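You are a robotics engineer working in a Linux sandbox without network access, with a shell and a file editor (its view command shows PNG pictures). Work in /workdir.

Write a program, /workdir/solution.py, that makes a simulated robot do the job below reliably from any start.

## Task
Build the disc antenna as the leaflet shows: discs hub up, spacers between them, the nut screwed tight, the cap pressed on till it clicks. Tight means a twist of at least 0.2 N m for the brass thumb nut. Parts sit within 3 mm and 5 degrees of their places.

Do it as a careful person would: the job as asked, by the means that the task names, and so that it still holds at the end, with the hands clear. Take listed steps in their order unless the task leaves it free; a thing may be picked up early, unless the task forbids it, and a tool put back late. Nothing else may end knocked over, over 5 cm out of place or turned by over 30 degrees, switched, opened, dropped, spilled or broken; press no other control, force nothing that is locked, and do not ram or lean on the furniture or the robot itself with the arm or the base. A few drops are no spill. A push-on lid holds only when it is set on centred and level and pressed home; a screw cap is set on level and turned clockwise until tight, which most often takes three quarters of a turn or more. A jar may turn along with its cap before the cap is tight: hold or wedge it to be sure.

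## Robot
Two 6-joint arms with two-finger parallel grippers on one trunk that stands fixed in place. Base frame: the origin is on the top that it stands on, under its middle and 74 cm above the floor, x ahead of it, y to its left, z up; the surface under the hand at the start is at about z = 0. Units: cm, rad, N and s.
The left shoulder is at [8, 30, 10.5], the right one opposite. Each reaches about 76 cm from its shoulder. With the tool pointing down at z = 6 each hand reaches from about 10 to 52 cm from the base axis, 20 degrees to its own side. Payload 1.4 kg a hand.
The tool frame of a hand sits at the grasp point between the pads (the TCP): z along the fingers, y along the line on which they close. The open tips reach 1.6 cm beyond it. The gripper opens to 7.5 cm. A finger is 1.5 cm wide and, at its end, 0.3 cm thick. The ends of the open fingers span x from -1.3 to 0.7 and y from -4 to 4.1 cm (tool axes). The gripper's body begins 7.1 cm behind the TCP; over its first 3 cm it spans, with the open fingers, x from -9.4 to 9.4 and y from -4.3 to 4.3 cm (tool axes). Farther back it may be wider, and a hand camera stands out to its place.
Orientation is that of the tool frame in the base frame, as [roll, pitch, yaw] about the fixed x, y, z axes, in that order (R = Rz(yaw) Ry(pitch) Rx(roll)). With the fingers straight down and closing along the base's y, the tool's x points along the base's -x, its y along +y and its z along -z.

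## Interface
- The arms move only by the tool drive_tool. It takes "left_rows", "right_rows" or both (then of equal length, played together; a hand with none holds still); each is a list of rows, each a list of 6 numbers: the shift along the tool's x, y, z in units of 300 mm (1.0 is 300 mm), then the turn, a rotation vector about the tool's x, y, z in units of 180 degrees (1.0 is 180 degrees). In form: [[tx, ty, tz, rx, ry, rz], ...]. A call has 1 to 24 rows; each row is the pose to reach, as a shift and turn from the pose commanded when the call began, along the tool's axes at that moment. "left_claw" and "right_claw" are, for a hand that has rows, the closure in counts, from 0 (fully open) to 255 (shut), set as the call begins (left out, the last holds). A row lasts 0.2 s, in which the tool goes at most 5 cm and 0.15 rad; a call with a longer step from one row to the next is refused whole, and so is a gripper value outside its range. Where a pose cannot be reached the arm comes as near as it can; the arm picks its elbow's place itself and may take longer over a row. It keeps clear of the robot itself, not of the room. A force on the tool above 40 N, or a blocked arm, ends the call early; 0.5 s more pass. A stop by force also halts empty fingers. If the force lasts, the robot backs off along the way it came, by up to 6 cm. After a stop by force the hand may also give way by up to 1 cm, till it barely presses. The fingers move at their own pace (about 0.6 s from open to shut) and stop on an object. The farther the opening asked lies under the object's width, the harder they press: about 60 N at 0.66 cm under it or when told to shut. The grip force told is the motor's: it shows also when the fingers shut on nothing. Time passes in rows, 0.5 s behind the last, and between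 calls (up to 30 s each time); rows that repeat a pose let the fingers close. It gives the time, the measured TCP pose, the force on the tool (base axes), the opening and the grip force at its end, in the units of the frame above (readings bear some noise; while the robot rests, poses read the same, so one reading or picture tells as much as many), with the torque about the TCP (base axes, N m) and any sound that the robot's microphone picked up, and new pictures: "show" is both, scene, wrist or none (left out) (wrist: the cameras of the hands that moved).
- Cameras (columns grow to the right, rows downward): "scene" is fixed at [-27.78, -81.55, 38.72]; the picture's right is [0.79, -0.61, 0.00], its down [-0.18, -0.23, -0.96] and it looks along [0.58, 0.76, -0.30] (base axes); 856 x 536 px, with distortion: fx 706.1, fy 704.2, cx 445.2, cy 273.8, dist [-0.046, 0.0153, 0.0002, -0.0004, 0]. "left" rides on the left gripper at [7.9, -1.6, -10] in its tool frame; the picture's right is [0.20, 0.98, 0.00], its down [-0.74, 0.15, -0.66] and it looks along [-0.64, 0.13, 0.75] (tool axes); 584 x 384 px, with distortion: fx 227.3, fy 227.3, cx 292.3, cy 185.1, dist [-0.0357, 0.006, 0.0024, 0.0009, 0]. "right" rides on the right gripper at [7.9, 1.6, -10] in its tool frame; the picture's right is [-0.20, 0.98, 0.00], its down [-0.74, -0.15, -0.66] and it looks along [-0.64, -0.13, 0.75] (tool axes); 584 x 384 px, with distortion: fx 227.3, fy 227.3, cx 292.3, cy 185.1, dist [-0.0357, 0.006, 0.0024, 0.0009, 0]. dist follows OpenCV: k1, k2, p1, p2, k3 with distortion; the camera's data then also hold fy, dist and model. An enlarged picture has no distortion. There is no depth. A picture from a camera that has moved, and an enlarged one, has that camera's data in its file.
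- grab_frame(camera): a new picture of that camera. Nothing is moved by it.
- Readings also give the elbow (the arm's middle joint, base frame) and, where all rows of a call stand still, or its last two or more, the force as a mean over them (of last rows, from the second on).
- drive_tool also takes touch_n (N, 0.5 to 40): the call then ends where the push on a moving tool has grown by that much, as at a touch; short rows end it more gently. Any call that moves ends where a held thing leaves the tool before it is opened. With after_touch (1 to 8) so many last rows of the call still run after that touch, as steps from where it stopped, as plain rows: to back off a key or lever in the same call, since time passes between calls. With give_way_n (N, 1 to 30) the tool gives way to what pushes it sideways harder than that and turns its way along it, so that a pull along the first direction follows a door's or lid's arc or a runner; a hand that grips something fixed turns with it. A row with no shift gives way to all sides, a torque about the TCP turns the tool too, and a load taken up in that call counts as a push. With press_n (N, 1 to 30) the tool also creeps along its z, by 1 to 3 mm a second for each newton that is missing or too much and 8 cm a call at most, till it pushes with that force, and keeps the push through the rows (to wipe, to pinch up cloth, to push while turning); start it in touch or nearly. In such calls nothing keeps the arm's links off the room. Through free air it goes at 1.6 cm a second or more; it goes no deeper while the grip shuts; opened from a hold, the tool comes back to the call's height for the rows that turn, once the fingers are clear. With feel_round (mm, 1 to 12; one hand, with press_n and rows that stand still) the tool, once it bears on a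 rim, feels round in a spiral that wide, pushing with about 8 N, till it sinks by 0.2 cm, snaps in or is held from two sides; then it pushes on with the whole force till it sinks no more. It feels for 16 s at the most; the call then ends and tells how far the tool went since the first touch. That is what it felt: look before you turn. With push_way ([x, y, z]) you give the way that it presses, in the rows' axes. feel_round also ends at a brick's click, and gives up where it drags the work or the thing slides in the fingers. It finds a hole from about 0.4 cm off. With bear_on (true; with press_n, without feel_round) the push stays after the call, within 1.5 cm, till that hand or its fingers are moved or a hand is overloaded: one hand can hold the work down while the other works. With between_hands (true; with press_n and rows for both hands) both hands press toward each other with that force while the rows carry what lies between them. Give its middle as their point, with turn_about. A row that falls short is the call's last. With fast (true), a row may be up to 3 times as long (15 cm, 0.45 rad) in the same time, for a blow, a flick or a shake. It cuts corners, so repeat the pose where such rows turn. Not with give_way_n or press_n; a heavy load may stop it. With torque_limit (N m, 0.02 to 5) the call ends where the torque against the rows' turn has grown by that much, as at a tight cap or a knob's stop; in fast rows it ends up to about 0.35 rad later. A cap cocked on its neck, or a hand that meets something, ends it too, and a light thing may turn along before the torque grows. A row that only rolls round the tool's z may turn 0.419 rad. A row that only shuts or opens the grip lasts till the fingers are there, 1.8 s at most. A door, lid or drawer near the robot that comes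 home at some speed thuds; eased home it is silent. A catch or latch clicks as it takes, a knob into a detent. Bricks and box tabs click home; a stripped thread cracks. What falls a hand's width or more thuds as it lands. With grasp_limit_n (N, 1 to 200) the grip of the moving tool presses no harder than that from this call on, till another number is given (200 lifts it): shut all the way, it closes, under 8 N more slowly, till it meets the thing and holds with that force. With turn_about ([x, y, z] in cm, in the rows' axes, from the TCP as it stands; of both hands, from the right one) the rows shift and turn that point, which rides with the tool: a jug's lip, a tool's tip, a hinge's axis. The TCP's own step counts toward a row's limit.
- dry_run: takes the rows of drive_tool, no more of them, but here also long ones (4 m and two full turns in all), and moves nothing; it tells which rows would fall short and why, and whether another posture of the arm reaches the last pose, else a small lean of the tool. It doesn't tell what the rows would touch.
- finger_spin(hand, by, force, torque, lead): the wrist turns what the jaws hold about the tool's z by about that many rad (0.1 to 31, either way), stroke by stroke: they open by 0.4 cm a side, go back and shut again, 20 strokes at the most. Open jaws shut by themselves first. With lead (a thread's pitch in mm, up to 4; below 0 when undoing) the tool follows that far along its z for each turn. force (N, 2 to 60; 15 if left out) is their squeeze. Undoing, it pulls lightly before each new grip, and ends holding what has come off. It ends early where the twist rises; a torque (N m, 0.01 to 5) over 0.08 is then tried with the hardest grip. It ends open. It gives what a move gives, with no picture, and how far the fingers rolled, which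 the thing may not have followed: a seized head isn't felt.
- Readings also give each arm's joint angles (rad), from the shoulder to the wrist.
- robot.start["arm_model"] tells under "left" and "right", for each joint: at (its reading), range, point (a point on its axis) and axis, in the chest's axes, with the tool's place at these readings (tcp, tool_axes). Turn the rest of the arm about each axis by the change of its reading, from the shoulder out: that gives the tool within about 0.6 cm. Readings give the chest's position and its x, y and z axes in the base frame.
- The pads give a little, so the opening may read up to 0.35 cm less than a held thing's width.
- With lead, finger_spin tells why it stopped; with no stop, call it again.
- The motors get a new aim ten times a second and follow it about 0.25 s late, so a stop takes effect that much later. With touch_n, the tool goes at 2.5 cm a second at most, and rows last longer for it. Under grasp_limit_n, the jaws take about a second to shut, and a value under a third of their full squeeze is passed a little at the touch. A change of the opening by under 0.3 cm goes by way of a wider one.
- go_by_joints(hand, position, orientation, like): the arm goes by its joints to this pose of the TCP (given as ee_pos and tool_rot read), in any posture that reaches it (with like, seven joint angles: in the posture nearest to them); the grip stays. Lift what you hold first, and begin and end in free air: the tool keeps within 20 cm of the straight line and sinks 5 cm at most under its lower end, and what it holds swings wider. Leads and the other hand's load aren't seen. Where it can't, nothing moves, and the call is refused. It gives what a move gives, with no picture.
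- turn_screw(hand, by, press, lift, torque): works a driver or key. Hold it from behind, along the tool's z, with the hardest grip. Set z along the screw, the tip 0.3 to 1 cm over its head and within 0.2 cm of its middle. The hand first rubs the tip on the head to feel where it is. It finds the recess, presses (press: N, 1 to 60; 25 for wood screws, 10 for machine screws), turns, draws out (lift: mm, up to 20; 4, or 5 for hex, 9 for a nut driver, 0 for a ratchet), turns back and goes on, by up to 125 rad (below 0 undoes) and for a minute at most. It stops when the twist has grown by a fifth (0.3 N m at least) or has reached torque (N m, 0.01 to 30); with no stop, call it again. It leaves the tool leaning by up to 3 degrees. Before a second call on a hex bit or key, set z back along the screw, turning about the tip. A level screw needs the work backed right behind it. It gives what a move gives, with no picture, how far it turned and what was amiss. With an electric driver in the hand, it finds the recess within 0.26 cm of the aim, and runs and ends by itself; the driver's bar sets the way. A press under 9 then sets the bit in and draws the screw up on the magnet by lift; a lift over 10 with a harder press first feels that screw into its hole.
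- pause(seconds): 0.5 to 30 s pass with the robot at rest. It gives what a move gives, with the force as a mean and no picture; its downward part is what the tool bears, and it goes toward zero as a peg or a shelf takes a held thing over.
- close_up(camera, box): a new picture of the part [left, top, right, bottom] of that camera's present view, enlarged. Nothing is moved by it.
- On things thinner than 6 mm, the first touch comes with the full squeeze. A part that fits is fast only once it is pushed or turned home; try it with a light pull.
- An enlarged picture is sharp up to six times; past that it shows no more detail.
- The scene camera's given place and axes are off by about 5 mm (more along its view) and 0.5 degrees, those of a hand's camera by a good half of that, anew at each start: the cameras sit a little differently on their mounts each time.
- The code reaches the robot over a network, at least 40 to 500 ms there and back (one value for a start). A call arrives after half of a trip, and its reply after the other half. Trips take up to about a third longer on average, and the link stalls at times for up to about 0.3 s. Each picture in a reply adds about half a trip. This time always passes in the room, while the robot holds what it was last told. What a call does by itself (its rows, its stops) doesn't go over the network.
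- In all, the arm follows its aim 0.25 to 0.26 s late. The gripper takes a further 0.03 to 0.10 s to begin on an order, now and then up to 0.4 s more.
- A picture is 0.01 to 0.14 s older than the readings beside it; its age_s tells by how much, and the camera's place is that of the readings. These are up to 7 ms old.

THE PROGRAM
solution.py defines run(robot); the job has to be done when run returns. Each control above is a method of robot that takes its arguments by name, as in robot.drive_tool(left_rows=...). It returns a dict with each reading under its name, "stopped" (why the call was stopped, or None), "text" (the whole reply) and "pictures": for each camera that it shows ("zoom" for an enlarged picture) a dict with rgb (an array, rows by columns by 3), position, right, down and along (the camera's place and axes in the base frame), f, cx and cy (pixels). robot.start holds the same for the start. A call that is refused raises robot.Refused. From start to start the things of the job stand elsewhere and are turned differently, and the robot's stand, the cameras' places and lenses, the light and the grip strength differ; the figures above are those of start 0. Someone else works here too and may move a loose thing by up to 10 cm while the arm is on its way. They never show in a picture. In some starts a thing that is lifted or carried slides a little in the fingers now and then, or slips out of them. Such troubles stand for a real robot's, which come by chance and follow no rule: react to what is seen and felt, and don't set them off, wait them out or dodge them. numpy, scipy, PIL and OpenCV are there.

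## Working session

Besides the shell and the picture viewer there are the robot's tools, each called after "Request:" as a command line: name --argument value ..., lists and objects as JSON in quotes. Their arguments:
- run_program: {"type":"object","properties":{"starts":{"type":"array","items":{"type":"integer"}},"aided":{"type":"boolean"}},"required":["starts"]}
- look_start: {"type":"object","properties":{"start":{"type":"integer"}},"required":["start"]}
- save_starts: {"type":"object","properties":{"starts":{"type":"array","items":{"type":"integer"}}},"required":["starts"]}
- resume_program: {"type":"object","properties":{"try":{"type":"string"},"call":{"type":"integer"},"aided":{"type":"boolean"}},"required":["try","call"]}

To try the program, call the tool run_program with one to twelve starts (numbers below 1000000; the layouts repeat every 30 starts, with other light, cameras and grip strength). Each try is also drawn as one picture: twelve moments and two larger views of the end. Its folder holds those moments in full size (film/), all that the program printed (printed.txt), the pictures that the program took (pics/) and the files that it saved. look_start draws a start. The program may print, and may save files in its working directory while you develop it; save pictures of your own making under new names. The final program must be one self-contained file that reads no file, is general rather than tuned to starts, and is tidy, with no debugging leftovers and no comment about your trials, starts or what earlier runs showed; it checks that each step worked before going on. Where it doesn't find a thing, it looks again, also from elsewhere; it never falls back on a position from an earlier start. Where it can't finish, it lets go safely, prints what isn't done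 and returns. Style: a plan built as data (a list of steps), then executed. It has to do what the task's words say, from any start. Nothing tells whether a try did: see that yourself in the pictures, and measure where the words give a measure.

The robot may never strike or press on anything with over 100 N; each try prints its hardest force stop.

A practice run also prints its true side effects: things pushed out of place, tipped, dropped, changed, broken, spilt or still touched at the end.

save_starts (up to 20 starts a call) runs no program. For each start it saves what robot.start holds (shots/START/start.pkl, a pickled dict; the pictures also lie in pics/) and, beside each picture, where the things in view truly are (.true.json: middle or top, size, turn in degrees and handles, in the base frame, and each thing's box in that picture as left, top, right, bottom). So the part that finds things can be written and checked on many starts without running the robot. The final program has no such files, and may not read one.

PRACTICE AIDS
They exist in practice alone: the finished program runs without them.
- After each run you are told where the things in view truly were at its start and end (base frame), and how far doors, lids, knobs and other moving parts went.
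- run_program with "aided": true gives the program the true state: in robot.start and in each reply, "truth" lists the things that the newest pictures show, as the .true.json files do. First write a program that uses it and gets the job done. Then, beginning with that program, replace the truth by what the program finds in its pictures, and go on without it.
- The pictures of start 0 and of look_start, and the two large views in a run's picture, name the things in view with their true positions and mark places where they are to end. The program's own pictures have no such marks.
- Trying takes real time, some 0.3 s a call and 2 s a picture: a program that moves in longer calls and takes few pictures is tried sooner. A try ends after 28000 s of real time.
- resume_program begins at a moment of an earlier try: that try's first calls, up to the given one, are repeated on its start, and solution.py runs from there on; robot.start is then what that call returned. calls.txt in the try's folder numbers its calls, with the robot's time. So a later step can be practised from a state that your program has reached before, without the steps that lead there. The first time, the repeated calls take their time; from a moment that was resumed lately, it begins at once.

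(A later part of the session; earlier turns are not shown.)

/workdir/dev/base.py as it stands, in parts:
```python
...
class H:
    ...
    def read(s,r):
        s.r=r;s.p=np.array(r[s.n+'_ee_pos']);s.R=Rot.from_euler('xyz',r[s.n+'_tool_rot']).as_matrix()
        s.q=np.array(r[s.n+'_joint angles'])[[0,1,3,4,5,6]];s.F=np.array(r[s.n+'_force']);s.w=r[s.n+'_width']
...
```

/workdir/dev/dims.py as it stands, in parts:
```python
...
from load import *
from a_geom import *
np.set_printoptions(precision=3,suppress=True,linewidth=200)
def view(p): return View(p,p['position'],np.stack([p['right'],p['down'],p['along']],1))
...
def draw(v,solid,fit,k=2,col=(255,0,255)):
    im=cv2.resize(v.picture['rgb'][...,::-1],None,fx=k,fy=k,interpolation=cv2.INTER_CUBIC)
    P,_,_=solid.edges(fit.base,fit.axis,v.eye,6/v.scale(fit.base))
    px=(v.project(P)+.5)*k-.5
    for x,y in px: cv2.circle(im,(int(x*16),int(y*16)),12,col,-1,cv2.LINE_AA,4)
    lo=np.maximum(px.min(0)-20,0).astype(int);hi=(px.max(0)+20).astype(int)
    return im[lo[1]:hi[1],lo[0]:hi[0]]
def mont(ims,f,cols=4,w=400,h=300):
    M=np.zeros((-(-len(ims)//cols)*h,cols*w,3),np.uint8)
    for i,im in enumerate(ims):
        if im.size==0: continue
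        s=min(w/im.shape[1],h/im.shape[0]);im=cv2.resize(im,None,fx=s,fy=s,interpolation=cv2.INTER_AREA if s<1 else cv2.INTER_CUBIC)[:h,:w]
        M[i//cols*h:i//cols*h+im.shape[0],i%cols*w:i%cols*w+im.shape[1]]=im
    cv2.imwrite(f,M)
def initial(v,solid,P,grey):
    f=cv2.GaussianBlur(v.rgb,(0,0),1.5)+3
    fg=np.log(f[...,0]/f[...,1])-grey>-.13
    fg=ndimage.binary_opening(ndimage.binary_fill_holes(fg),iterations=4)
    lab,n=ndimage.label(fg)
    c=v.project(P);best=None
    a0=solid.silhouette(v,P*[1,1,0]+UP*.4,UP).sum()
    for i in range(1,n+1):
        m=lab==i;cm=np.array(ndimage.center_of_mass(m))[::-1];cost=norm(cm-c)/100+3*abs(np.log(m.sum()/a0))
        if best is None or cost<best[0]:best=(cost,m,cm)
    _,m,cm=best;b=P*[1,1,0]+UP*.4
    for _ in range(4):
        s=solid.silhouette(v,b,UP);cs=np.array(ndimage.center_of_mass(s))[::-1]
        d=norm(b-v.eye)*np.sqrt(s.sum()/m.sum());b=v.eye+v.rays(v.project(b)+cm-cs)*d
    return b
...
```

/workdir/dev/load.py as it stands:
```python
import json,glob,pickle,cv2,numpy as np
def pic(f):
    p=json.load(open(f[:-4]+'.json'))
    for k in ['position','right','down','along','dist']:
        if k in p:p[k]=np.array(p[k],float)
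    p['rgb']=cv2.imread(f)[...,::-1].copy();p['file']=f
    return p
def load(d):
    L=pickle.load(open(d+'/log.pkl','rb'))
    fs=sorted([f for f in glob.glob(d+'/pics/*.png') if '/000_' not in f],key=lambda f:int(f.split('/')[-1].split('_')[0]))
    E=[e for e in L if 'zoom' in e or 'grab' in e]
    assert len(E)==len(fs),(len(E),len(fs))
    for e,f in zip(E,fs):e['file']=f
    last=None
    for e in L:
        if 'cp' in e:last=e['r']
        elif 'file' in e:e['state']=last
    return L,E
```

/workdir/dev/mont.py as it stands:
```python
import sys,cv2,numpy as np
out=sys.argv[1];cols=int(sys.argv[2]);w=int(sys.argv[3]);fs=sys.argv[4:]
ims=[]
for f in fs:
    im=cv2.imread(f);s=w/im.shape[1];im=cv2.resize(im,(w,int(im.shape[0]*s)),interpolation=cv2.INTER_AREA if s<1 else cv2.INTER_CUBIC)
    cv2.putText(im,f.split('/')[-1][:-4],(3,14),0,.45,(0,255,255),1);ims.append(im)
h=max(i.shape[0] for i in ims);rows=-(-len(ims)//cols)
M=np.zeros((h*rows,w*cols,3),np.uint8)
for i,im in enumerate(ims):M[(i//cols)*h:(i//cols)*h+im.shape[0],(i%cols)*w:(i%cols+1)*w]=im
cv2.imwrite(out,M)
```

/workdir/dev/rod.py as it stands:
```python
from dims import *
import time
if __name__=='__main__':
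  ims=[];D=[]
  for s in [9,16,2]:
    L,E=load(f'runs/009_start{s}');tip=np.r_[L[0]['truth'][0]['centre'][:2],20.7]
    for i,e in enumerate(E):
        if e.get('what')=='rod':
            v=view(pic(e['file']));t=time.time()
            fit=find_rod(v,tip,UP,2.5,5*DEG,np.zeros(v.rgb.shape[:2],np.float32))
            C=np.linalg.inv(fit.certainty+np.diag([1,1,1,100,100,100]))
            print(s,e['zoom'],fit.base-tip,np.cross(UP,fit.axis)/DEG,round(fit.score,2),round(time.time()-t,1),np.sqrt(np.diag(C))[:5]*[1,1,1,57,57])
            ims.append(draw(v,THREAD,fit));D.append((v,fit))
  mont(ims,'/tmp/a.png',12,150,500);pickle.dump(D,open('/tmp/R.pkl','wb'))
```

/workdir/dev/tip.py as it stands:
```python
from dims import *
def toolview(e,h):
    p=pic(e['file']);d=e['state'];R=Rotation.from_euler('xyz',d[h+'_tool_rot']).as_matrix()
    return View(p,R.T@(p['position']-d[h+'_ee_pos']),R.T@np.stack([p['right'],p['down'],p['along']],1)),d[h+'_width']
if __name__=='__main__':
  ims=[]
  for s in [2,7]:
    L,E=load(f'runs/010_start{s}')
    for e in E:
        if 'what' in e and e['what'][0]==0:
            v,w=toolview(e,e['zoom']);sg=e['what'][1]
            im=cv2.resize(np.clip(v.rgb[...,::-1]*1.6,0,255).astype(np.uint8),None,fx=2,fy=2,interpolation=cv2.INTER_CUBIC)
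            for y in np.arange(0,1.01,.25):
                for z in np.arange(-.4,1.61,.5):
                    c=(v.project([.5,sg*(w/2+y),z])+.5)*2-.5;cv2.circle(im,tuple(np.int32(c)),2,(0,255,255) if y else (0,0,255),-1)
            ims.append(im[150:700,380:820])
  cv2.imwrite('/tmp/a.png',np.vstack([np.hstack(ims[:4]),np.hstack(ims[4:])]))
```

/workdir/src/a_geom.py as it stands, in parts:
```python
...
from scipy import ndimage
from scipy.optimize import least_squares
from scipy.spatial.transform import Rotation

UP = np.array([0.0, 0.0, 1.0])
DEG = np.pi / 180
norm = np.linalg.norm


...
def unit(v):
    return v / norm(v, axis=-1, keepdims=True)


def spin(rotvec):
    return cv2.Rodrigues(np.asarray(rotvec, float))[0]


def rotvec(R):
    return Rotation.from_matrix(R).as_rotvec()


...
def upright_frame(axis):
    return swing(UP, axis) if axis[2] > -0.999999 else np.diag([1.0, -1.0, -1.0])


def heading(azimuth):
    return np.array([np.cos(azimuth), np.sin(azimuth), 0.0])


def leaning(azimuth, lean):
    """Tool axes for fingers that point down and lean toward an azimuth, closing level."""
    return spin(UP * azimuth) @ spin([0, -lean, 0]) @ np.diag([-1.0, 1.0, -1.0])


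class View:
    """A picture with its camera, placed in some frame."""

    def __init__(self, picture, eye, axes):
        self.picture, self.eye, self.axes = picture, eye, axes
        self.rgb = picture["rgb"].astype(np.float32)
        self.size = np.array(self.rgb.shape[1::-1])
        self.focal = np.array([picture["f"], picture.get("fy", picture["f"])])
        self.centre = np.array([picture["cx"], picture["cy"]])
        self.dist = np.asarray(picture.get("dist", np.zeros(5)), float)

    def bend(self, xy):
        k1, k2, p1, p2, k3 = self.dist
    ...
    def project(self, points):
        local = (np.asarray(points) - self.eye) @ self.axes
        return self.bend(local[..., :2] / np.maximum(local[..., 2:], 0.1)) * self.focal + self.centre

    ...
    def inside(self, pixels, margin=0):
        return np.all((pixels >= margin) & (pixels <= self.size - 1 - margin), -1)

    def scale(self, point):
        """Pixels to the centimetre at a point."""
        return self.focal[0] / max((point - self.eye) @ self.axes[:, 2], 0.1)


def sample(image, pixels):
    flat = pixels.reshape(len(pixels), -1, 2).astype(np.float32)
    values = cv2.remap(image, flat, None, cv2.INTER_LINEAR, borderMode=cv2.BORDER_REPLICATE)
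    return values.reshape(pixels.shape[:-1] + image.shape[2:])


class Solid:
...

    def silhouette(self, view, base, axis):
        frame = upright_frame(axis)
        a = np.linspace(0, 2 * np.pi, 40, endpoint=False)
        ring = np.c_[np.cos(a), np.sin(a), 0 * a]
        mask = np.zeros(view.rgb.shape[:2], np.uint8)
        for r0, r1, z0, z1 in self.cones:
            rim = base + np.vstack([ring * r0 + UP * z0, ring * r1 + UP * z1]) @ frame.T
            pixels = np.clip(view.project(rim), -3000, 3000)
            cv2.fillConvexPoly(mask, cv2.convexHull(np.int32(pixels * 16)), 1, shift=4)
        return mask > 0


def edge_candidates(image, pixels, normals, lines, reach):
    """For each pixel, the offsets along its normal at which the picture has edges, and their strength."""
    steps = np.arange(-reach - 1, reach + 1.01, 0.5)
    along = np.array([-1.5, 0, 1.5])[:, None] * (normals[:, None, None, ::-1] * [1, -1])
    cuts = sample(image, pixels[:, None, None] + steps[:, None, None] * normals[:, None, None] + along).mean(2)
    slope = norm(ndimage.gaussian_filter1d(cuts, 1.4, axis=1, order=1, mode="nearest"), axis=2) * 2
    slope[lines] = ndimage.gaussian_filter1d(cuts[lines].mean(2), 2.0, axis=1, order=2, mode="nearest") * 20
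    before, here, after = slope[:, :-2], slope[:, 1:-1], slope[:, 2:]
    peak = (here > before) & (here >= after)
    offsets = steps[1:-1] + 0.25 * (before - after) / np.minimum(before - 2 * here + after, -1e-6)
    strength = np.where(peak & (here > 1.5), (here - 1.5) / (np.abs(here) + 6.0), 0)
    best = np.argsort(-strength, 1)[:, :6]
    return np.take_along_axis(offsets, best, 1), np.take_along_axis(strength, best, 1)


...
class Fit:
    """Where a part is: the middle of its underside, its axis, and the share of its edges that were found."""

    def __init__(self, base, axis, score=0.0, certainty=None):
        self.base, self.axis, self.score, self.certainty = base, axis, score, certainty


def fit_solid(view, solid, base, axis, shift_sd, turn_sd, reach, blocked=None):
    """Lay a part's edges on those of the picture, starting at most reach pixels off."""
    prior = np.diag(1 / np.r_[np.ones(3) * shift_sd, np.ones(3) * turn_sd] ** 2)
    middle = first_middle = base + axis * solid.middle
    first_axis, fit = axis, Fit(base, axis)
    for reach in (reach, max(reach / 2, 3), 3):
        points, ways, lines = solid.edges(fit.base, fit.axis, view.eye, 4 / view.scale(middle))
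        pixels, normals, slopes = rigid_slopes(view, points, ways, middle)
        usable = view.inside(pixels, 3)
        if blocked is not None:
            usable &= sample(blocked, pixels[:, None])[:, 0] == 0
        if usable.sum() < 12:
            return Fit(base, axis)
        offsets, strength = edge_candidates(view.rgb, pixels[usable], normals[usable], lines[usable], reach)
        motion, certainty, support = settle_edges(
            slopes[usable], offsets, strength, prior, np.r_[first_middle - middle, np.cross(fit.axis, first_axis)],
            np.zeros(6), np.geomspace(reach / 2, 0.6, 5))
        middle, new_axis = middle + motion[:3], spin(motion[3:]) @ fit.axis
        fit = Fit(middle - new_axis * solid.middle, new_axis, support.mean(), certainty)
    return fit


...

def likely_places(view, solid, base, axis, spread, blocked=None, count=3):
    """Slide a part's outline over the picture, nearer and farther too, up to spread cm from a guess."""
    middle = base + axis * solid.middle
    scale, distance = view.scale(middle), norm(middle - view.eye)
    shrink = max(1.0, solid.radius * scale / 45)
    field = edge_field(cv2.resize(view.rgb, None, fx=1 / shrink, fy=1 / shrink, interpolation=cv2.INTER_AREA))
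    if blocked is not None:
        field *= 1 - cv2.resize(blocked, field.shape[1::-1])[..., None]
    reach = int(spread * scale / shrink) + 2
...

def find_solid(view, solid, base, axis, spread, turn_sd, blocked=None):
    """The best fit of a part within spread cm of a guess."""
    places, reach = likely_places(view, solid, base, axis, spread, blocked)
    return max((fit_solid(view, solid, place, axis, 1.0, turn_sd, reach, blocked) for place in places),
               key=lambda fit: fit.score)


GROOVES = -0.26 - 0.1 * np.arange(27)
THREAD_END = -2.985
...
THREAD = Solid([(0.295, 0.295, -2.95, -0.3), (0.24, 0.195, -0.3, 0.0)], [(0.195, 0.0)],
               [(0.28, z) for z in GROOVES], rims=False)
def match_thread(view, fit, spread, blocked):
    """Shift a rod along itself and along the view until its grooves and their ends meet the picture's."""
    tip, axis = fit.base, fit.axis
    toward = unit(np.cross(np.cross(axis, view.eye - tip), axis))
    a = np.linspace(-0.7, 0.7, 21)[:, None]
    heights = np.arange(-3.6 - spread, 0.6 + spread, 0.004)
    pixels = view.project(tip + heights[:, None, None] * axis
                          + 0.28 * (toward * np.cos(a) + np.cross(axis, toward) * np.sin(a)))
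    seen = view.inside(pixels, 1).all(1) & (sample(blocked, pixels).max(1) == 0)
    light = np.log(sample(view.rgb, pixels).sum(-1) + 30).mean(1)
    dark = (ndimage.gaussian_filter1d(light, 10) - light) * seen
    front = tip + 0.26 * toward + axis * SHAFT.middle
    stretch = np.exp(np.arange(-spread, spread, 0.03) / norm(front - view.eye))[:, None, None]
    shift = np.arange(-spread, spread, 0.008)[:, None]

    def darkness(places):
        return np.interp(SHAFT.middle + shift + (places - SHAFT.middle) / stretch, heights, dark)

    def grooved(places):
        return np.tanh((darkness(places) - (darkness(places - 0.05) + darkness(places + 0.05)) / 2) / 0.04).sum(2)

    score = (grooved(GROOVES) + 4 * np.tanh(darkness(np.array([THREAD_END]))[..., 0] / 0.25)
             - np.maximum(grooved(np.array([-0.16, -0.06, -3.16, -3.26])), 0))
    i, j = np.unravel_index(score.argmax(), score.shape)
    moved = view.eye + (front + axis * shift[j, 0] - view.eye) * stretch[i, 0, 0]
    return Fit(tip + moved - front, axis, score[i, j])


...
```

```bash
cd /workdir && python - <<'E'
s=open('src/a_geom.py').read()
a=s.index("GROOVES = -0.26")
rod=s[a:];s=s[:a].rstrip()+"\n"
s=s.replace("from scipy.optimize import least_squares\n","")
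s=s.replace('''class View:
''','''def pose_of(position, axes):
    pose = np.eye(4)
    pose[:3, :3], pose[:3, 3] = axes, position
    return pose


def carry(pose, points):
    return np.asarray(points) @ pose[:3, :3].T + pose[:3, 3]


def shifted(pose, shift):
    return pose_of(pose[:3, 3] + shift, pose[:3, :3])


def turn_about(point, turn):
    return pose_of(point - turn @ point, turn)


def gap_between(a, b):
    """The shift and the turn, in base axes, that take pose a to pose b."""
    return np.r_[b[:3, 3] - a[:3, 3], rotvec(b[:3, :3] @ a[:3, :3].T)]


def nudged(pose, gap):
    return pose_of(pose[:3, 3] + gap[:3], spin(gap[3:]) @ pose[:3, :3])


def off_segment(points, a, b):
    """Distances of points from the segment from a to b."""
    share = np.clip((points - a) @ (b - a) / max((b - a) @ (b - a), 1e-9), 0, 1)
    return norm(points - a - share[..., None] * (b - a), axis=-1)


# ---------------------------------------------------------------- finding shapes in pictures

class View:
''')
s=s.replace("norm = np.linalg.norm\n","norm, inverse = np.linalg.norm, np.linalg.inv\n")
s=s.replace('''        self.dist = np.asarray(picture.get("dist", np.zeros(5)), float)
''','''        self.dist = np.asarray(picture.get("dist", np.zeros(5)), float)
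        self.blocked = np.zeros(self.rgb.shape[:2], np.float32)
''')
s=s.replace('''    def scale(self, point):''','''    def clear(self, pixels, margin=0):
        return self.inside(pixels, margin) & (sample(self.blocked, pixels) == 0)

    def cover(self, bodies):
        """The part of the picture that convex bodies, each given by its points, take up."""
        mask = np.zeros(self.rgb.shape[:2], np.uint8)
        for body in bodies:
            pixels = np.clip(self.project(body), -3000, 3000)
            cv2.fillConvexPoly(mask, cv2.convexHull(np.int32(pixels * 16)), 1, shift=4)
        return mask

    def block(self, bodies, margin=3):
        """Leave out of every search what these bodies hide."""
        self.blocked[cv2.dilate(self.cover(bodies), np.ones((2 * margin + 1,) * 2, np.uint8)) > 0] = 1

    def scale(self, point):''')
a=s.index("    def silhouette(self");b=s.index("def edge_candidates")
s=s[:a]+'''    def bodies(self, base, axis):
        ring = np.array([heading(a) for a in np.arange(40) * np.pi / 20])
        return [base + np.vstack([ring * r0 + UP * z0, ring * r1 + UP * z1]) @ upright_frame(axis).T
                for r0, r1, z0, z1 in self.cones]


'''+s[b:]
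s=s.replace("turn_sd, reach, blocked=None):","turn_sd, reach):").replace('''        usable = view.inside(pixels, 3)
        if blocked is not None:
            usable &= sample(blocked, pixels[:, None])[:, 0] == 0
''','''        usable = view.clear(pixels, 3)
''').replace("spread, blocked=None, count=3","spread, count=3").replace('''    if blocked is not None:
        field *= 1 - cv2.resize(blocked, field.shape[1::-1])[..., None]
''','''    field *= 1 - cv2.resize(view.blocked, field.shape[1::-1])[..., None]
''').replace("turn_sd, blocked=None):","turn_sd):").replace("spread, blocked)","spread)").replace("reach, blocked)","reach)")
open('src/a_geom.py','w').write(s)
rod=rod.replace(", blocked)",")").replace("view.inside(pixels, 1).all(1) & (sample(blocked, pixels).max(1) == 0)","view.clear(pixels, 1).all(1)")
rod=rod.replace('''    return fit_solid(view, THREAD, fit.base, fit.axis, 1.0, turn_sd, 3)
''','''    return max((fit_solid(view, THREAD, fit.base + fit.axis * grooves * 0.1, fit.axis, 1.0, turn_sd, 3)
                for grooves in (0, -1, 1)), key=lambda f: f.score - 0.01 * (norm(f.base - fit.base) > 0.07))
''')
open('src/b_shapes.py','w').write('''

# ---------------------------------------------------------------- the rod and the fingers

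'''+rod+'''

class Fingertip:
    """The outline of a finger's end, from the middle of its pad, in tool axes."""

    radius, middle, height = 0.4, 0.8, 1.6
    LINES = np.array([[[0.59, 0, 1.55], [-0.46, 0, 1.57]], [[-0.46, 0, 1.57], [-1.4, 0, 0.57]],
                      [[0.64, 0.262, 1.49], [0.68, 0.51, 0.0]], [[0.59, 0.01, 1.55], [0.59, 0.24, 1.56]]])
    HULL = np.array([[0.6, 0, 1.56], [-0.46, 0, 1.57], [0.65, 0.29, 1.56], [-0.46, 0.29, 1.57],
                     [0.95, 0, -3.0], [-4.6, 0, -3.0], [0.8, 1.3, -3.0], [-4.6, 1.3, -3.0]])

    def __init__(self, side):
        self.mirror = np.array([1.0, side, 1.0])

    def edges(self, base, axis, eye, step):
        points, ways = [], []
        for a, b in self.LINES * self.mirror:
            t = np.linspace(0.1, 0.9, 3 + int(norm(b - a) / step))[:, None]
            points.append(base + a + (b - a) * t)
            ways.append(unit(b - a) + 0 * t)
        return np.vstack(points), np.vstack(ways), np.zeros(sum(map(len, points)), bool)

    def pad(self, width):
        return np.array([0.0, width / 2, 0.0]) * self.mirror

    def body(self, width):
        return self.HULL * self.mirror + self.pad(width)


FINGERS = (Fingertip(1), Fingertip(-1))
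''')
s=open('dev/dims.py').read().replace("from a_geom import *","exec(open('src/a_geom.py').read()+open('src/b_shapes.py').read())")
s=s[:s.index("def initial")]
open('dev/dims.py','w').write(s)
E
cat > dev/tip3.py <<'E'
from tip import *
ims=[]
for s in [2,7]:
    L,E=load(f'runs/010_start{s}')
    Z=[e for e in E if 'what' in e]
    for a,b in zip(Z[::2],Z[1::2]):
        A=np.eye(3)/.3**2;y=np.zeros(3);sc=[]
        for e in (a,b):
            v,w=toolview(e,e['zoom']);F=Fingertip(e['what'][1])
            f=find_solid(v,F,F.pad(w),UP,.9,1e-3)
            A+=f.certainty[:3,:3];y+=f.certainty[:3,:3]@(f.base-F.pad(w));sc.append(round(f.score,2))
            if e['what'][0]==0: ims.append(draw(v,F,f))
        print(s,e['zoom'],w,np.linalg.solve(A,y),sc,np.sqrt(np.diag(inverse(A))))
mont(ims,'/tmp/a.png',4,400,450)
E
python dev/tip3.py; sed -i 's/,np.zeros(v.rgb.shape\[:2\],np.float32))/)/' dev/rod.py; python dev/rod.py | cut -c1-75; python dev/tip3.py >/dev/null
```

```text
2 left 7.49 [-0.02   0.042  0.237] [np.float64(0.86), np.float64(0.95)] [0.003 0.002 0.006]
2 left 4.62 [-0.025  0.033  0.271] [np.float64(0.86), np.float64(0.95)] [0.005 0.002 0.009]
2 left 1.6 [-0.137  0.092  0.651] [np.float64(0.89), np.float64(0.43)] [0.014 0.004 0.026]
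2 right 7.5 [-0.154  0.368  0.22 ] [np.float64(0.95), np.float64(0.9)] [0.003 0.001 0.006]
2 right 4.59 [-0.098  0.365  0.154] [np.float64(0.94), np.float64(0.91)] [0.005 0.002 0.01 ]
2 right 1.59 [-0.186  0.354  0.38 ] [np.float64(0.57), np.float64(0.94)] [0.014 0.003 0.027]
7 left 7.51 [ 0.171  0.073 -0.307] [np.float64(0.92), np.float64(0.93)] [0.003 0.001 0.006]
7 left 4.61 [ 0.211  0.058 -0.281] [np.float64(0.91), np.float64(0.95)] [0.004 0.002 0.009]
7 left 1.61 [ 0.253  0.017 -0.462] [np.float64(0.95), np.float64(0.57)] [0.011 0.003 0.022]
7 right 7.51 [ 0.014  0.169 -0.607] [np.float64(0.91), np.float64(0.92)] [0.003 0.001 0.006]
7 right 4.61 [ 0.042  0.204 -0.594] [np.float64(0.96), np.float64(0.91)] [0.004 0.001 0.008]
7 right 1.61 [ 0.158  0.228 -0.789] [np.float64(0.58), np.float64(0.87)] [0.012 0.003 0.022]
9 left [ 0.37  -0.208 -0.256] [-1.864  2.127  0.   ] 0.78 1.7 [0.049 0.039 
9 left [ 0.414 -0.217 -0.25 ] [-1.934  2.098  0.   ] 0.77 1.8 [0.046 0.039 
9 left [ 0.354 -0.165 -0.181] [-1.998  2.048  0.   ] 0.8 1.6 [0.047 0.04  0
9 left [ 0.304 -0.31  -0.27 ] [-1.746  2.174  0.   ] 0.79 1.7 [0.047 0.039 
9 right [-0.241  0.651  0.582] [ 4.021  3.586 -0.   ] 0.86 1.9 [0.029 0.044
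9 right [0.326 1.563 0.046] [-3.823  3.196  0.   ] 0.47 2.0 [0.039 0.062 0.
9 right [ 0.208  1.68  -0.067] [-4.1    3.829  0.   ] 0.44 2.0 [0.037 0.056
9 right [-0.186  0.578  0.663] [ 4.057  3.536 -0.   ] 0.87 2.0 [0.028 0.042
16 left [-0.098 -0.193  0.113] [-0.364  0.536  0.   ] 0.89 1.8 [0.046 0.022
16 left [ 0.037 -0.03   0.115] [-0.409  0.558  0.   ] 0.87 2.0 [0.045 0.021
16 left [ 0.015 -0.017  0.18 ] [-0.481  0.506  0.   ] 0.88 1.7 [0.05  0.024
16 left [-0.095 -0.247  0.101] [-0.407  0.495  0.   ] 0.86 1.8 [0.048 0.023
16 right [0.194 1.251 1.065] [ 0.604 -0.728  0.   ] 0.96 1.9 [0.07  0.062 0
16 right [0.44  1.079 1.089] [ 0.751 -0.828  0.   ] 0.97 2.0 [0.067 0.059 0
16 right [0.334 1.311 0.995] [ 0.721 -0.66   0.   ] 0.98 1.9 [0.066 0.055 0
16 right [0.494 1.182 1.081] [ 0.475 -0.326  0.   ] 0.96 1.9 [0.07  0.06  0
2 left [ 0.046  0.547 -0.058] [ 0.337  1.447 -0.   ] 0.86 1.8 [0.024 0.044 
2 left [ 0.133  0.397 -0.065] [ 0.357  1.496 -0.   ] 0.86 1.8 [0.023 0.046 
2 left [-0.033  0.384  0.038] [ 0.163  1.39  -0.   ] 0.88 1.5 [0.025 0.05  
2 left [-0.06  0.33 -0.04] [ 0.256  1.389 -0.   ] 0.85 1.7 [0.025 0.047 0.0
2 right [0.402 0.71  0.223] [ 1.418 -0.574  0.   ] 0.93 1.6 [0.047 0.043 0.
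2 right [0.36  0.725 0.205] [ 1.501 -0.54   0.   ] 0.92 1.7 [0.043 0.041 0.
2 right [0.265 0.737 0.186] [ 1.434 -0.603  0.   ] 0.91 1.6 [0.046 0.041 0.
2 right [0.277 0.7   0.208] [ 1.43  -0.515  0.   ] 0.91 1.8 [0.045 0.041 0.
```

View /tmp/a.png

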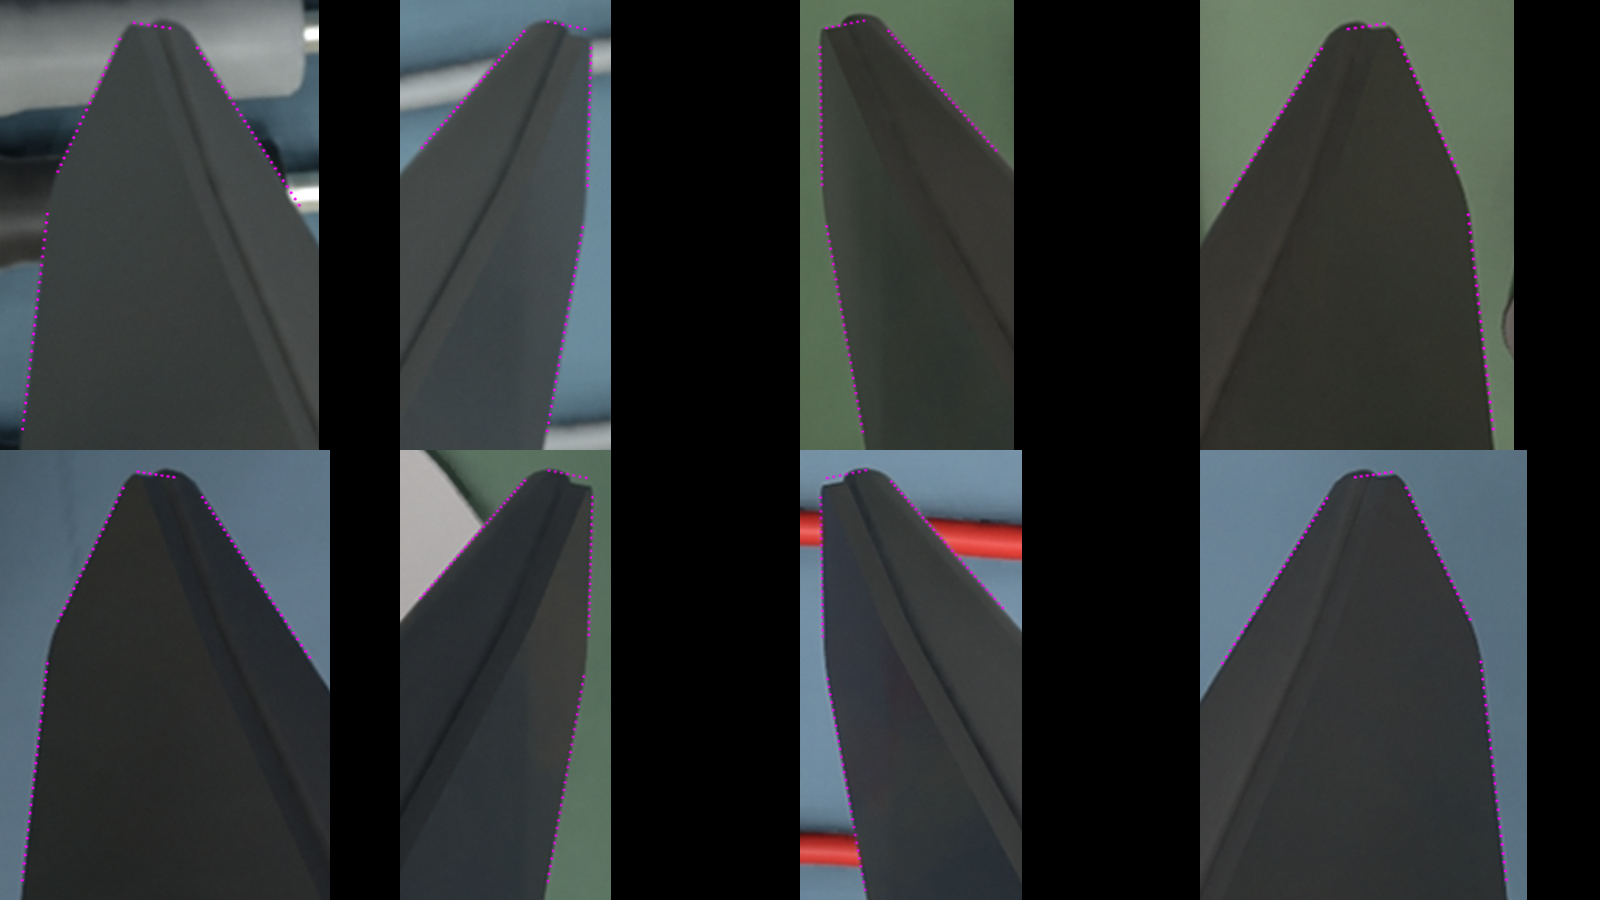

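```bash
cd /workdir && python - <<'E'
s=open('src/a_geom.py').read()
s=s.replace('''    def __init__(self, base, axis, score=0.0, certainty=None):
        self.base, self.axis, self.score, self.certainty = base, axis, score, certainty
''','''    def __init__(self, base, axis, score=0.0, certainty=None):
        self.base, self.axis, self.score, self.certainty = base, axis, score, certainty

    def carried(self, pose):
        return Fit(carry(pose, self.base), pose[:3, :3] @ self.axis, self.score)
''')
open('src/a_geom.py','w').write(s)
E
cat > src/c_arm.py <<'E'


# ---------------------------------------------------------------- the arms

class Trouble(Exception):
    """A step did not work out; the message says what was seen or felt."""


class Chain:
    """The kinematics of an arm's six joints."""

    def __init__(self, model, chest):
        self.used = [i for i, axis in enumerate(model["axis"]) if norm(axis) > 0.5]
        self.at, self.limits = np.array(model["at"])[self.used], np.array(model["range"])[self.used]
        self.points = np.array(model["point"])[self.used] + chest
        self.axes = unit(np.array(model["axis"])[self.used])
        self.tool = pose_of(np.array(model["tcp"]) + chest, spin(rotvec(np.array(model["tool_axes"]).T)))

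    def place(self, joints):
        """The axes of the joints, a point on each, and the tool's pose."""
        link, axes, points = np.eye(4), [], []
        for axis, point, turn in zip(self.axes, self.points, joints - self.at):
            axes.append(link[:3, :3] @ axis)
            points.append(carry(link, point))
            link = link @ turn_about(point, spin(axis * turn))
        return np.array(axes), np.array(points), link @ self.tool

    def solve(self, pose, joints, spare=0.0):
        """The joint angles that come nearest to a pose, and whether they reach it."""
        weight = np.array([1, 1, 1, 20, 20, 20.0])
        for _ in range(30):
            axes, points, tool = self.place(joints)
            miss = gap_between(tool, pose) * weight
            slopes = np.hstack([np.cross(axes, tool[:3, 3] - points), axes]) * weight
            step = np.linalg.solve(slopes @ slopes.T + 0.3 * np.eye(6), slopes @ miss)
            before, joints = joints, np.clip(joints + step / max(1, np.abs(step).max() / 0.4),
                                             self.limits[:, 0] + spare, self.limits[:, 1] - spare)
            if norm(joints - before) < 1e-4:
                break
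        return joints, norm(miss) < 0.05


class Arm:
    """An arm with its camera. Poses are those on the table, as far as the arm has learnt its own errors.

    The errors are an offset and a sag for each joint, and a lean and a height for the whole arm.
    """

    ERROR_SD = np.r_[np.array([0.4, 0.6, 0.8, 1.3, 1.6, 2.5, 0.5, 0.5, 0.5, 0.3, 0.5]) * DEG, 0.3]
    UNEXPLAINED = np.array([0.12, 0.35 * DEG, 0.35 * DEG])

    def __init__(self, robot, side):
        self.robot, self.side, self.sign = robot, side, 1 if side == "left" else -1
        self.chain = Chain(robot.start["arm_model"][side], np.array(robot.start["chest position"]))
        self.root = self.chain.points[0] * [1, 1, 0]
        self.errors, self.doubt = np.zeros(12), np.diag(self.ERROR_SD ** 2)
        self.read(robot.start)
        self.order = self.reading
        self.lens = robot.start["pictures"][side]
        self.mount = inverse(self.reading) @ self.camera_pose(self.lens)
        self.mount_shift = np.zeros(3)
        self.held = None

    def read(self, reply):
        self.reply = reply
        self.reading = pose_of(reply[self.side + "_ee_pos"],
                               Rotation.from_euler("xyz", reply[self.side + "_tool_rot"]).as_matrix())
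        self.joints = np.array(reply[self.side + "_joint angles"])[self.chain.used]
        self.width = reply[self.side + "_width"]

    def error_twists(self, joints):
        """For each error, the turn that it causes and a point on that turn's axis."""
        axes, points, tool = self.chain.place(joints)
        levers = (np.cross(tool[:3, 3] - points, -UP) * axes).sum(1)[1:4, None] / 30
        return (np.vstack([axes, axes[1:4] * levers, np.eye(3)[:2]]),
                np.vstack([points, points[1:4], self.root, self.root]))

    def correction(self, joints):
        """What takes a pose as it is read to the pose on the table."""
        turns, points = self.error_twists(joints)
        total = pose_of(UP * self.errors[11], np.eye(3))
        for i in (9, 10, 0, 1, 6, 2, 7, 3, 8, 4, 5):
            total = total @ turn_about(points[i], spin(turns[i] * self.errors[i]))
        return total

    @property
    def pose(self):
        return self.correction(self.joints) @ self.reading

    def learn(self, fit, solid, level, axis_sd=0.0):
        """Learn from a thing that stands upright at a known level. Gives its fit anew, or None if it doesn't."""
        middle = fit.base + fit.axis * solid.middle
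        turns, points = self.error_twists(self.joints)
        slopes = np.vstack([np.c_[np.cross(turns, middle - points)[:, 2], turns[:, :2]], [1, 0, 0]]).T
        miss = np.r_[level + solid.middle - middle[2], np.cross(fit.axis, UP)[:2]]
        spread = inverse(fit.certainty + np.diag([1, 1, 1, 100, 100, 100]))
        spread[3:5, 3:5] += np.eye(2) * axis_sd ** 2
        pull = np.linalg.solve(slopes @ self.doubt @ slopes.T + spread[2:5, 2:5] + np.diag(self.UNEXPLAINED ** 2),
                               np.c_[miss, slopes @ self.doubt])
        if miss @ pull[:, 0] > 30:
            return None
        before = self.correction(self.joints)
        self.errors = self.errors + self.doubt @ slopes.T @ pull[:, 0]
        self.doubt = self.doubt - self.doubt @ slopes.T @ pull[:, 1:]
        motion = spread[:, 2:5] @ pull[:, 0]
        axis = spin(motion[3:]) @ fit.axis
        return Fit(middle + motion[:3] - axis * solid.middle, axis, fit.score).carried(
            self.correction(self.joints) @ inverse(before))

    # -------- moving

    def joints_for(self, pose, near=None, spare=0.0):
        """The joint readings at a pose, and whether the arm reaches it with so much to spare."""
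        if near is None:
            away = pose[:3, 3] - 15 * pose[:3, 2] - self.root
            near = np.array([np.arctan2(away[1], away[0]), 0.3, 1.4, 0.9, 1.57, 0.0])
        for _ in range(2):
            near, reached = self.chain.solve(inverse(self.correction(near)) @ pose, near, spare)
        return near, reached

    def as_read(self, pose):
        return inverse(self.correction(self.joints_for(pose, self.joints)[0])) @ pose

    def drive(self, readings, opening=None, **limits):
        """Go through these poses, given as they are read. Tells whether nothing stopped the arm."""
        if opening is not None:
            limits[self.side + "_claw"] = int(np.clip(round((7.5 - opening) * 34), 0, 255))
        for first in range(0, len(readings), 24):
            steps = [inverse(self.order) @ pose for pose in readings[first:first + 24]]
            rows = [np.r_[step[:3, 3] / 30, rotvec(step[:3, :3]) / np.pi].tolist() for step in steps]
            self.read(self.robot.drive_tool(**{self.side + "_rows": rows}, **limits))
            if self.reply["stopped"] or "out of reach" in self.reply["text"]:
                self.order = self.reading
                return False
            self.order = readings[first:first + 24][-1]
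        return True

    def line(self, start, end, step):
        gap = gap_between(start, end)
        count = int(max(norm(gap[:3]) / step, norm(gap[3:]) / 0.12)) + 1
        return [nudged(start, gap * (i + 1) / count) for i in range(count)]

    def move(self, *poses, step=2.0, rest=2, **limits):
        """Go in straight lines."""
        readings = [self.order]
        for pose in poses:
            readings += self.line(readings[-1], self.as_read(pose), step)
        return self.drive(readings[1:] + readings[-1:] * rest, **limits)

    def travel(self, *poses, opening=None):
        """Go a long way, turning the joints evenly."""
        readings, joints = [self.order], self.joints
        for pose in poses:
            goal, _ = self.joints_for(pose)
            count = int(np.abs(goal - joints).max() / 0.05) + 1
            fine = [self.chain.place(joints + (goal - joints) * (i + 1) / count)[2] for i in range(count)]
            for here, ahead in zip(fine, fine[1:] + [None]):
                if ahead is None or len(self.line(readings[-1], ahead, 4.0)) > 1:
                    readings += self.line(readings[-1], here, 4.0)
            joints = goal
        if not self.drive(readings[1:] + readings[-1:] * 2, opening):
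            raise Trouble(f"the {self.side} arm was stopped on its way: {self.reply['stopped'] or 'out of reach'}")
        self.order = nudged(self.order, 0.5 * gap_between(self.order, self.reading))

    def settle(self, pose, within=0.06, tries=4):
        """Nudge the tool until it reads as being at a pose. Tells whether it got there."""
        for attempt in range(tries + 1):
            gap = gap_between(self.pose, pose)
            if norm(gap[:3]) < within and norm(gap[3:]) < 0.7 * DEG:
                return True
            if attempt < tries:
                self.order = self.reading
                self.move(pose)
        return False

    def grip(self, opening, **limits):
        self.drive([self.order] * 4, opening, **limits)

    # -------- looking

    @staticmethod
    def camera_pose(picture):
        axes = np.array([picture["right"], picture["down"], picture["along"]], float).T
        return pose_of(picture["position"], spin(rotvec(axes)))

    def view(self, picture, tool):
        camera = shifted(tool @ self.mount, -tool[:3, :3] @ self.mount_shift)
        view = View(picture, camera[:3, 3], camera[:3, :3])
        view.tool = tool
        return view

    def placed(self, picture, fingers=True):
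        view = self.view(picture, self.correction(self.joints) @ self.camera_pose(picture) @ inverse(self.mount))
        if fingers:
            view.block([carry(view.tool, finger.body(self.width)) for finger in FINGERS])
        return view

    def look(self):
        return self.placed(self.robot.grab_frame(camera=self.side)["pictures"][self.side])

    def look_at(self, points, margin, fingers=True):
        """An enlarged picture of these points and so many cm around them."""
        wide = self.view(self.lens, self.pose)
        pixels = wide.project(points)
        border = margin * wide.scale(np.mean(points, 0))
        low, high = pixels.min(0) - border, pixels.max(0) + border
        size = wide.size * np.clip(((high - low) / wide.size).max(), 1 / 6, 1)
        corner = np.clip((low + high - size) / 2, 0, wide.size - size)
        box = [int(round(v)) for v in (*corner, *(corner + size))]
        return self.placed(self.robot.close_up(camera=self.side, box=box)["pictures"]["zoom"], fingers)

    def find_own_fingers(self):
        """Measure where the camera sits against the open fingers. Tells whether both were seen well."""
        certainty, pull = np.eye(3) / 0.3 ** 2, np.zeros(3)
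        for finger in FINGERS:
            pad = finger.pad(self.width)
            picture = self.look_at(carry(self.pose, [pad + [0, 0, 0.9]]), 0, fingers=False).picture
            fit = find_solid(self.view(picture, np.eye(4)), finger, pad, UP, 1.1, 1e-3)
            if fit.score < 0.7:
                return False
            certainty += fit.certainty[:3, :3]
            pull += fit.certainty[:3, :3] @ (fit.base - pad)
        self.mount_shift = self.mount_shift + np.linalg.solve(certainty, pull)
        return True
E
cat > dev/hook.py <<'E'


# ======== development only ========
import pickle, time
np.set_printoptions(precision=2, suppress=True, linewidth=220)
LOG = []
class Spy:
    def __init__(s, robot): s.robot = robot; s.start = robot.start; s.Refused = robot.Refused; s.n = 0
    def __getattr__(s, name):
        f = getattr(s.robot, name)
        def call(**kw):
            r = f(**kw); s.n += 1
            for p in (r.get('pictures') or {}).values(): p['call'] = s.n
            LOG.append(dict(n=s.n, name=name, kw=kw, r={k: v for k, v in r.items() if k != 'pictures'}))
            extra = [l for l in r['text'].split('\n') if name in ('drive_tool', 'pause') and not l.startswith(('t:', 'left_', 'right_', 'chest', 'left joints', 'right joints'))]
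            if r.get('stopped') or extra: print('   #%d' % s.n, r.get('stopped'), extra)
            return r
        return call
def save(): pickle.dump(LOG, open('log.pkl', 'wb'))
def overlay(name, v, items):
    im = cv2.resize(v.picture['rgb'][..., ::-1].copy(), None, fx=2, fy=2, interpolation=cv2.INTER_CUBIC)
    for solid, fit in items:
        P = solid.edges(fit.base, fit.axis, v.eye, 6 / v.scale(fit.base))[0]
        px = v.project(P); ok = v.clear(px)
        for (x, y), o in zip((px + .5) * 2 - .5, ok):
            if abs(x) < 1e4 and abs(y) < 1e4: cv2.circle(im, (int(x * 16), int(y * 16)), 14, (255, 0, 255) if o else (0, 255, 255), -1, cv2.LINE_AA, 4)
    cv2.imwrite('o%04d_%s.jpg' % (v.picture.get('call', 0), name), im)
E
cat > dev/e5.py <<'E'
def run(robot):
    robot = Spy(robot)
    L, R = Arm(robot, 'left'), Arm(robot, 'right')
    for a in (L, R):
        print(a.find_own_fingers(), a.mount_shift)
    # photograph the right hand with the left camera
    L.travel(pose_of([30, 22, 30], leaning(-1.35, 52 * DEG)), opening=7.5)
    for az, lean, w in [(0, 35, 2.4), (0, 0, 2.4), (1.5, 0, 2.4), (1.5, 0, 7.5), (1.2, 80, 2.4)]:
        R.travel(pose_of([36, -12, 14 if lean < 50 else 26], leaning(az, lean * DEG)), opening=w)
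        v = L.look(); v = L.look_at(carry(R.pose, [[-1, 0, -8]]), 13)
        LOG[-1]['pose'] = R.pose; LOG[-1]['q'] = R.joints
        print(gap_between(R.order, R.reading) * [1, 1, 1, 57, 57, 57], R.width)
    R.travel(pose_of([30, -30, 14], leaning(0, 35 * DEG)), opening=2.4)
    # hysteresis
    for P, az in [([36, -20, 22.5], .3), ([24, -36, 5], -.3), ([40, -6, 22.5], .6)]:
        T = pose_of(P, leaning(az, 35 * DEG))
        R.travel(shifted(T, [-2, 0, 3])); R.move(shifted(T, [0, 0, 2.5]))
        n = robot.n; print('arrive', gap_between(shifted(T, [0, 0, 2.5]), R.pose) * [1, 1, 1, 57, 57, 57])
        print(R.settle(shifted(T, [0, 0, 2.5]), 0.04), robot.n - n)
        for z in [2, 1.5, 1, .6, .3, 0, -.3, -.6]:
            R.order = R.reading
            R.move(shifted(T, [0, 0, z])); print(z, gap_between(shifted(T, [0, 0, z]), R.pose) * [1, 1, 1, 57, 57, 57], R.reply['right_force'])
        for d in [[.1, 0, 0], [0, .1, 0], [-.1, 0, 0], [0, -.1, 0], [0, 0, .1]]:
            n = robot.n; G = shifted(T, np.array(d) - [0, 0, .6])
            print(d, R.settle(G, 0.04), robot.n - n, gap_between(G, R.pose) * [1, 1, 1, 57, 57, 57])
        R.move(shifted(T, [0, 0, 4]))
    save()
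E
cat > mk.sh <<'E'
#!/bin/bash
# mk.sh [dev tail files...]
cd /workdir; cat src/*.py "$@" > solution.py; python -m pyflakes solution.py 2>/dev/null; python -m py_compile solution.py && rm -rf __pycache__
E
chmod +x mk.sh; ./mk.sh dev/hook.py dev/e5.py
```

```text
(no output)
```

Request:
run_program --starts '[2]' --aided true

```text
start 2: the program crashed; ended at 73 s after 58 calls; force stops 0; side effects: none; picture: runs/011_start2/film.png
truly, at the start (base frame, cm): antenna foot middle [21.3, -12.8, 10.4], turned 173.0 degrees; large silver disc middle [30.8, 23.8, 1.0], turned -85.0 degrees; short white spacer middle [17.8, -32.5, 1.0], turned -90.0 degrees; copper disc middle [32.8, 13.4, 1.0], turned -85.0 degrees; short white spacer middle [17.8, -39.5, 1.0], turned -90.0 degrees; gold disc middle [19.0, 24.0, 1.0], turned -85.0 degrees; long black spacer middle [17.8, -46.5, 1.4], turned -90.0 degrees; small silver disc middle [19.1, 11.8, 1.0], turned -85.0 degrees; long black spacer middle [24.4, -32.5, 1.4], turned -90.0 degrees; small silver disc middle [23.6, 17.2, 1.0], turned -85.0 degrees; long black spacer middle [24.4, -39.5, 1.4], turned -90.0 degrees; small silver disc middle [34.2, -34.4, 1.0], turned -157.0 degrees; brass thumb nut middle [33.7, -40.1, 1.1], turned 156.0 degrees; red tip cap middle [32.4, -46.9, 1.2], turned -90.0 degrees; blue test lead middle [28.0, 37.5, 0.3]; spacer tray middle [25.6, -39.5, 0.6], turned -90.0 degrees
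truly, at the end (base frame, cm): antenna foot middle [21.3, -12.8, 10.4], turned 173.0 degrees; short white spacer middle [17.8, -32.5, 1.0], turned -90.0 degrees; short white spacer middle [17.8, -39.5, 1.0], turned -90.0 degrees; gold disc middle [19.0, 24.0, 1.0], turned -85.0 degrees; long black spacer middle [17.8, -46.5, 1.4], turned -90.0 degrees; small silver disc middle [19.1, 11.8, 1.0], turned -85.0 degrees; long black spacer middle [24.4, -32.5, 1.4], turned -90.0 degrees; long black spacer middle [24.4, -39.5, 1.4], turned -90.0 degrees; small silver disc middle [34.2, -34.4, 1.0], turned -157.0 degrees; brass thumb nut middle [33.7, -40.1, 1.1], turned 156.0 degrees; red tip cap middle [32.4, -46.9, 1.2], turned -90.0 degrees; spacer tray middle [25.6, -39.5, 0.6], turned -90.0 degrees; red test plug middle [15.9, -60.0, 0.6], turned 90.0 degrees; red test lead middle [28.1, -62.0, 0.3]; red test plug middle [15.9, -64.0, 0.6], turned 90.0 degrees; yellow test plug middle [15.9, -66.0, 0.6], turned 90.0 degrees
True [ 0.11 -0.06  0.19]
True [-0.17  0.3   0.19]
[-0.12  0.   -0.08 -0.04  0.34  0.33] 2.42
[ 0.11  0.01  0.04 -0.11 -0.46 -0.45] 2.42
[-0.01 -0.08 -0.03 -0.19  0.17 -0.21] 2.42
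[-0.02 -0.01  0.   -0.11  0.11 -0.04] 7.46
[ 0.08 -0.02 -0.07 -0.15  0.02  0.  ] 2.38
arrive [-0.41 -0.09 -0.25  0.12  0.98 -0.49]
False 4
2 [-0.23 -0.02 -0.07 -0.24  0.21  0.32] [5.0, 0.2, 4.1]
1.5 [ 0.07 -0.03  0.08 -0.19  0.05 -0.03] [2.5, 1.3, 4.5]
1 [ 0.01 -0.02 -0.1  -0.1   0.08  0.15] [4.4, 1.0, 4.4]
0.6 [ 0.    0.02 -0.06 -0.1   0.08  0.15] [5.1, 1.8, 4.4]
0.3 [-0.03 -0.05  0.06 -0.1   0.08  0.15] [4.0, 0.5, 3.9]
0 [ 0.    0.04  0.05  0.21 -0.12 -0.36] [3.9, 2.0, 4.1]
-0.3 [ 0.04 -0.05  0.03  0.25 -0.23 -0.36] [3.9, 1.8, 4.1]
-0.6 [-0.01 -0.01  0.08  0.11 -0.09 -0.26] [1.8, 1.9, 4.1]
[0.1, 0, 0] False 4 [ 0.01 -0.02 -0.05 -0.02 -0.02 -0.04]
[0, 0.1, 0] False 4 [ 0.04  0.08  0.08  0.1  -0.22  0.34]
[-0.1, 0, 0] False 4 [ 0.01 -0.04  0.02 -0.07 -0.03 -0.02]
[0, -0.1, 0] False 4 [ 0.1  -0.24 -0.01  0.16  0.04 -0.53]
[0, 0, 0.1] False 4 [0.02 0.02 0.04 0.07 0.01 0.03]
   #58 None ["right hand out of reach, approached as far as the arm can: row 7 (row 7: the arm would meet the robot's body; short by 2.0 cm and 0.035 rad)"]
Traceback (most recent call last):
  File "solution.py", line 669, in run
    R.travel(shifted(T, [-2, 0, 3])); R.move(shifted(T, [0, 0, 2.5]))
    ~~~~~~~~^^^^^^^^^^^^^^^^^^^^^^^^
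  File "solution.py", line 563, in travel
    raise Trouble(f"the {self.side} arm was stopped on its way: {self.reply['stopped'] or 'out of reach'}")
<run_path>.Trouble: the right arm was stopped on its way: out of reach
```

```bash
cd /workdir && cat >> dev/hook.py <<'E'
def run(robot):
    try: main(Spy(robot))
    finally: save()
E
cat > dev/e6.py <<'E'
def main(robot):
    R = Arm(robot, 'right')
    p0=R.reading.copy(); R.read(robot.pause(seconds=1)); print(gap_between(p0,R.reading)*[1,1,1,57,57,57])
    print(R.mount[:3,3], (inverse(R.reading)@R.camera_pose(R.look().picture))[:3,3])
    R.order=R.reading
    for P, az in [([36, -20, 22.5], .3),([32, -32, 6], 0)]:
        T = pose_of(P, leaning(az, 35 * DEG))
        R.travel(T)
        q0,_ = R.chain.solve(R.order, R.joints)
        sc=np.array([1,1,1,1.5,2,3])
        for u in list(range(0,12,1))+list(range(12,-6,-1))+[-3,0,3,6,3,0,-3,5,-5,5,5,5]:
            R.drive([R.chain.place(q0+u*sc/1000)[2]]*3)
            q,_=R.chain.solve(R.reading,R.joints)
            print(u,np.round((q-q0)*1000/sc,1),R.reply['right_force'])
E
./mk.sh dev/hook.py dev/e6.py; python dev/mont.py /tmp/a.png 3 584 $(ls runs/011_start2/pics/*zoom*.png | tail -5)
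```

```text
(no output)
```

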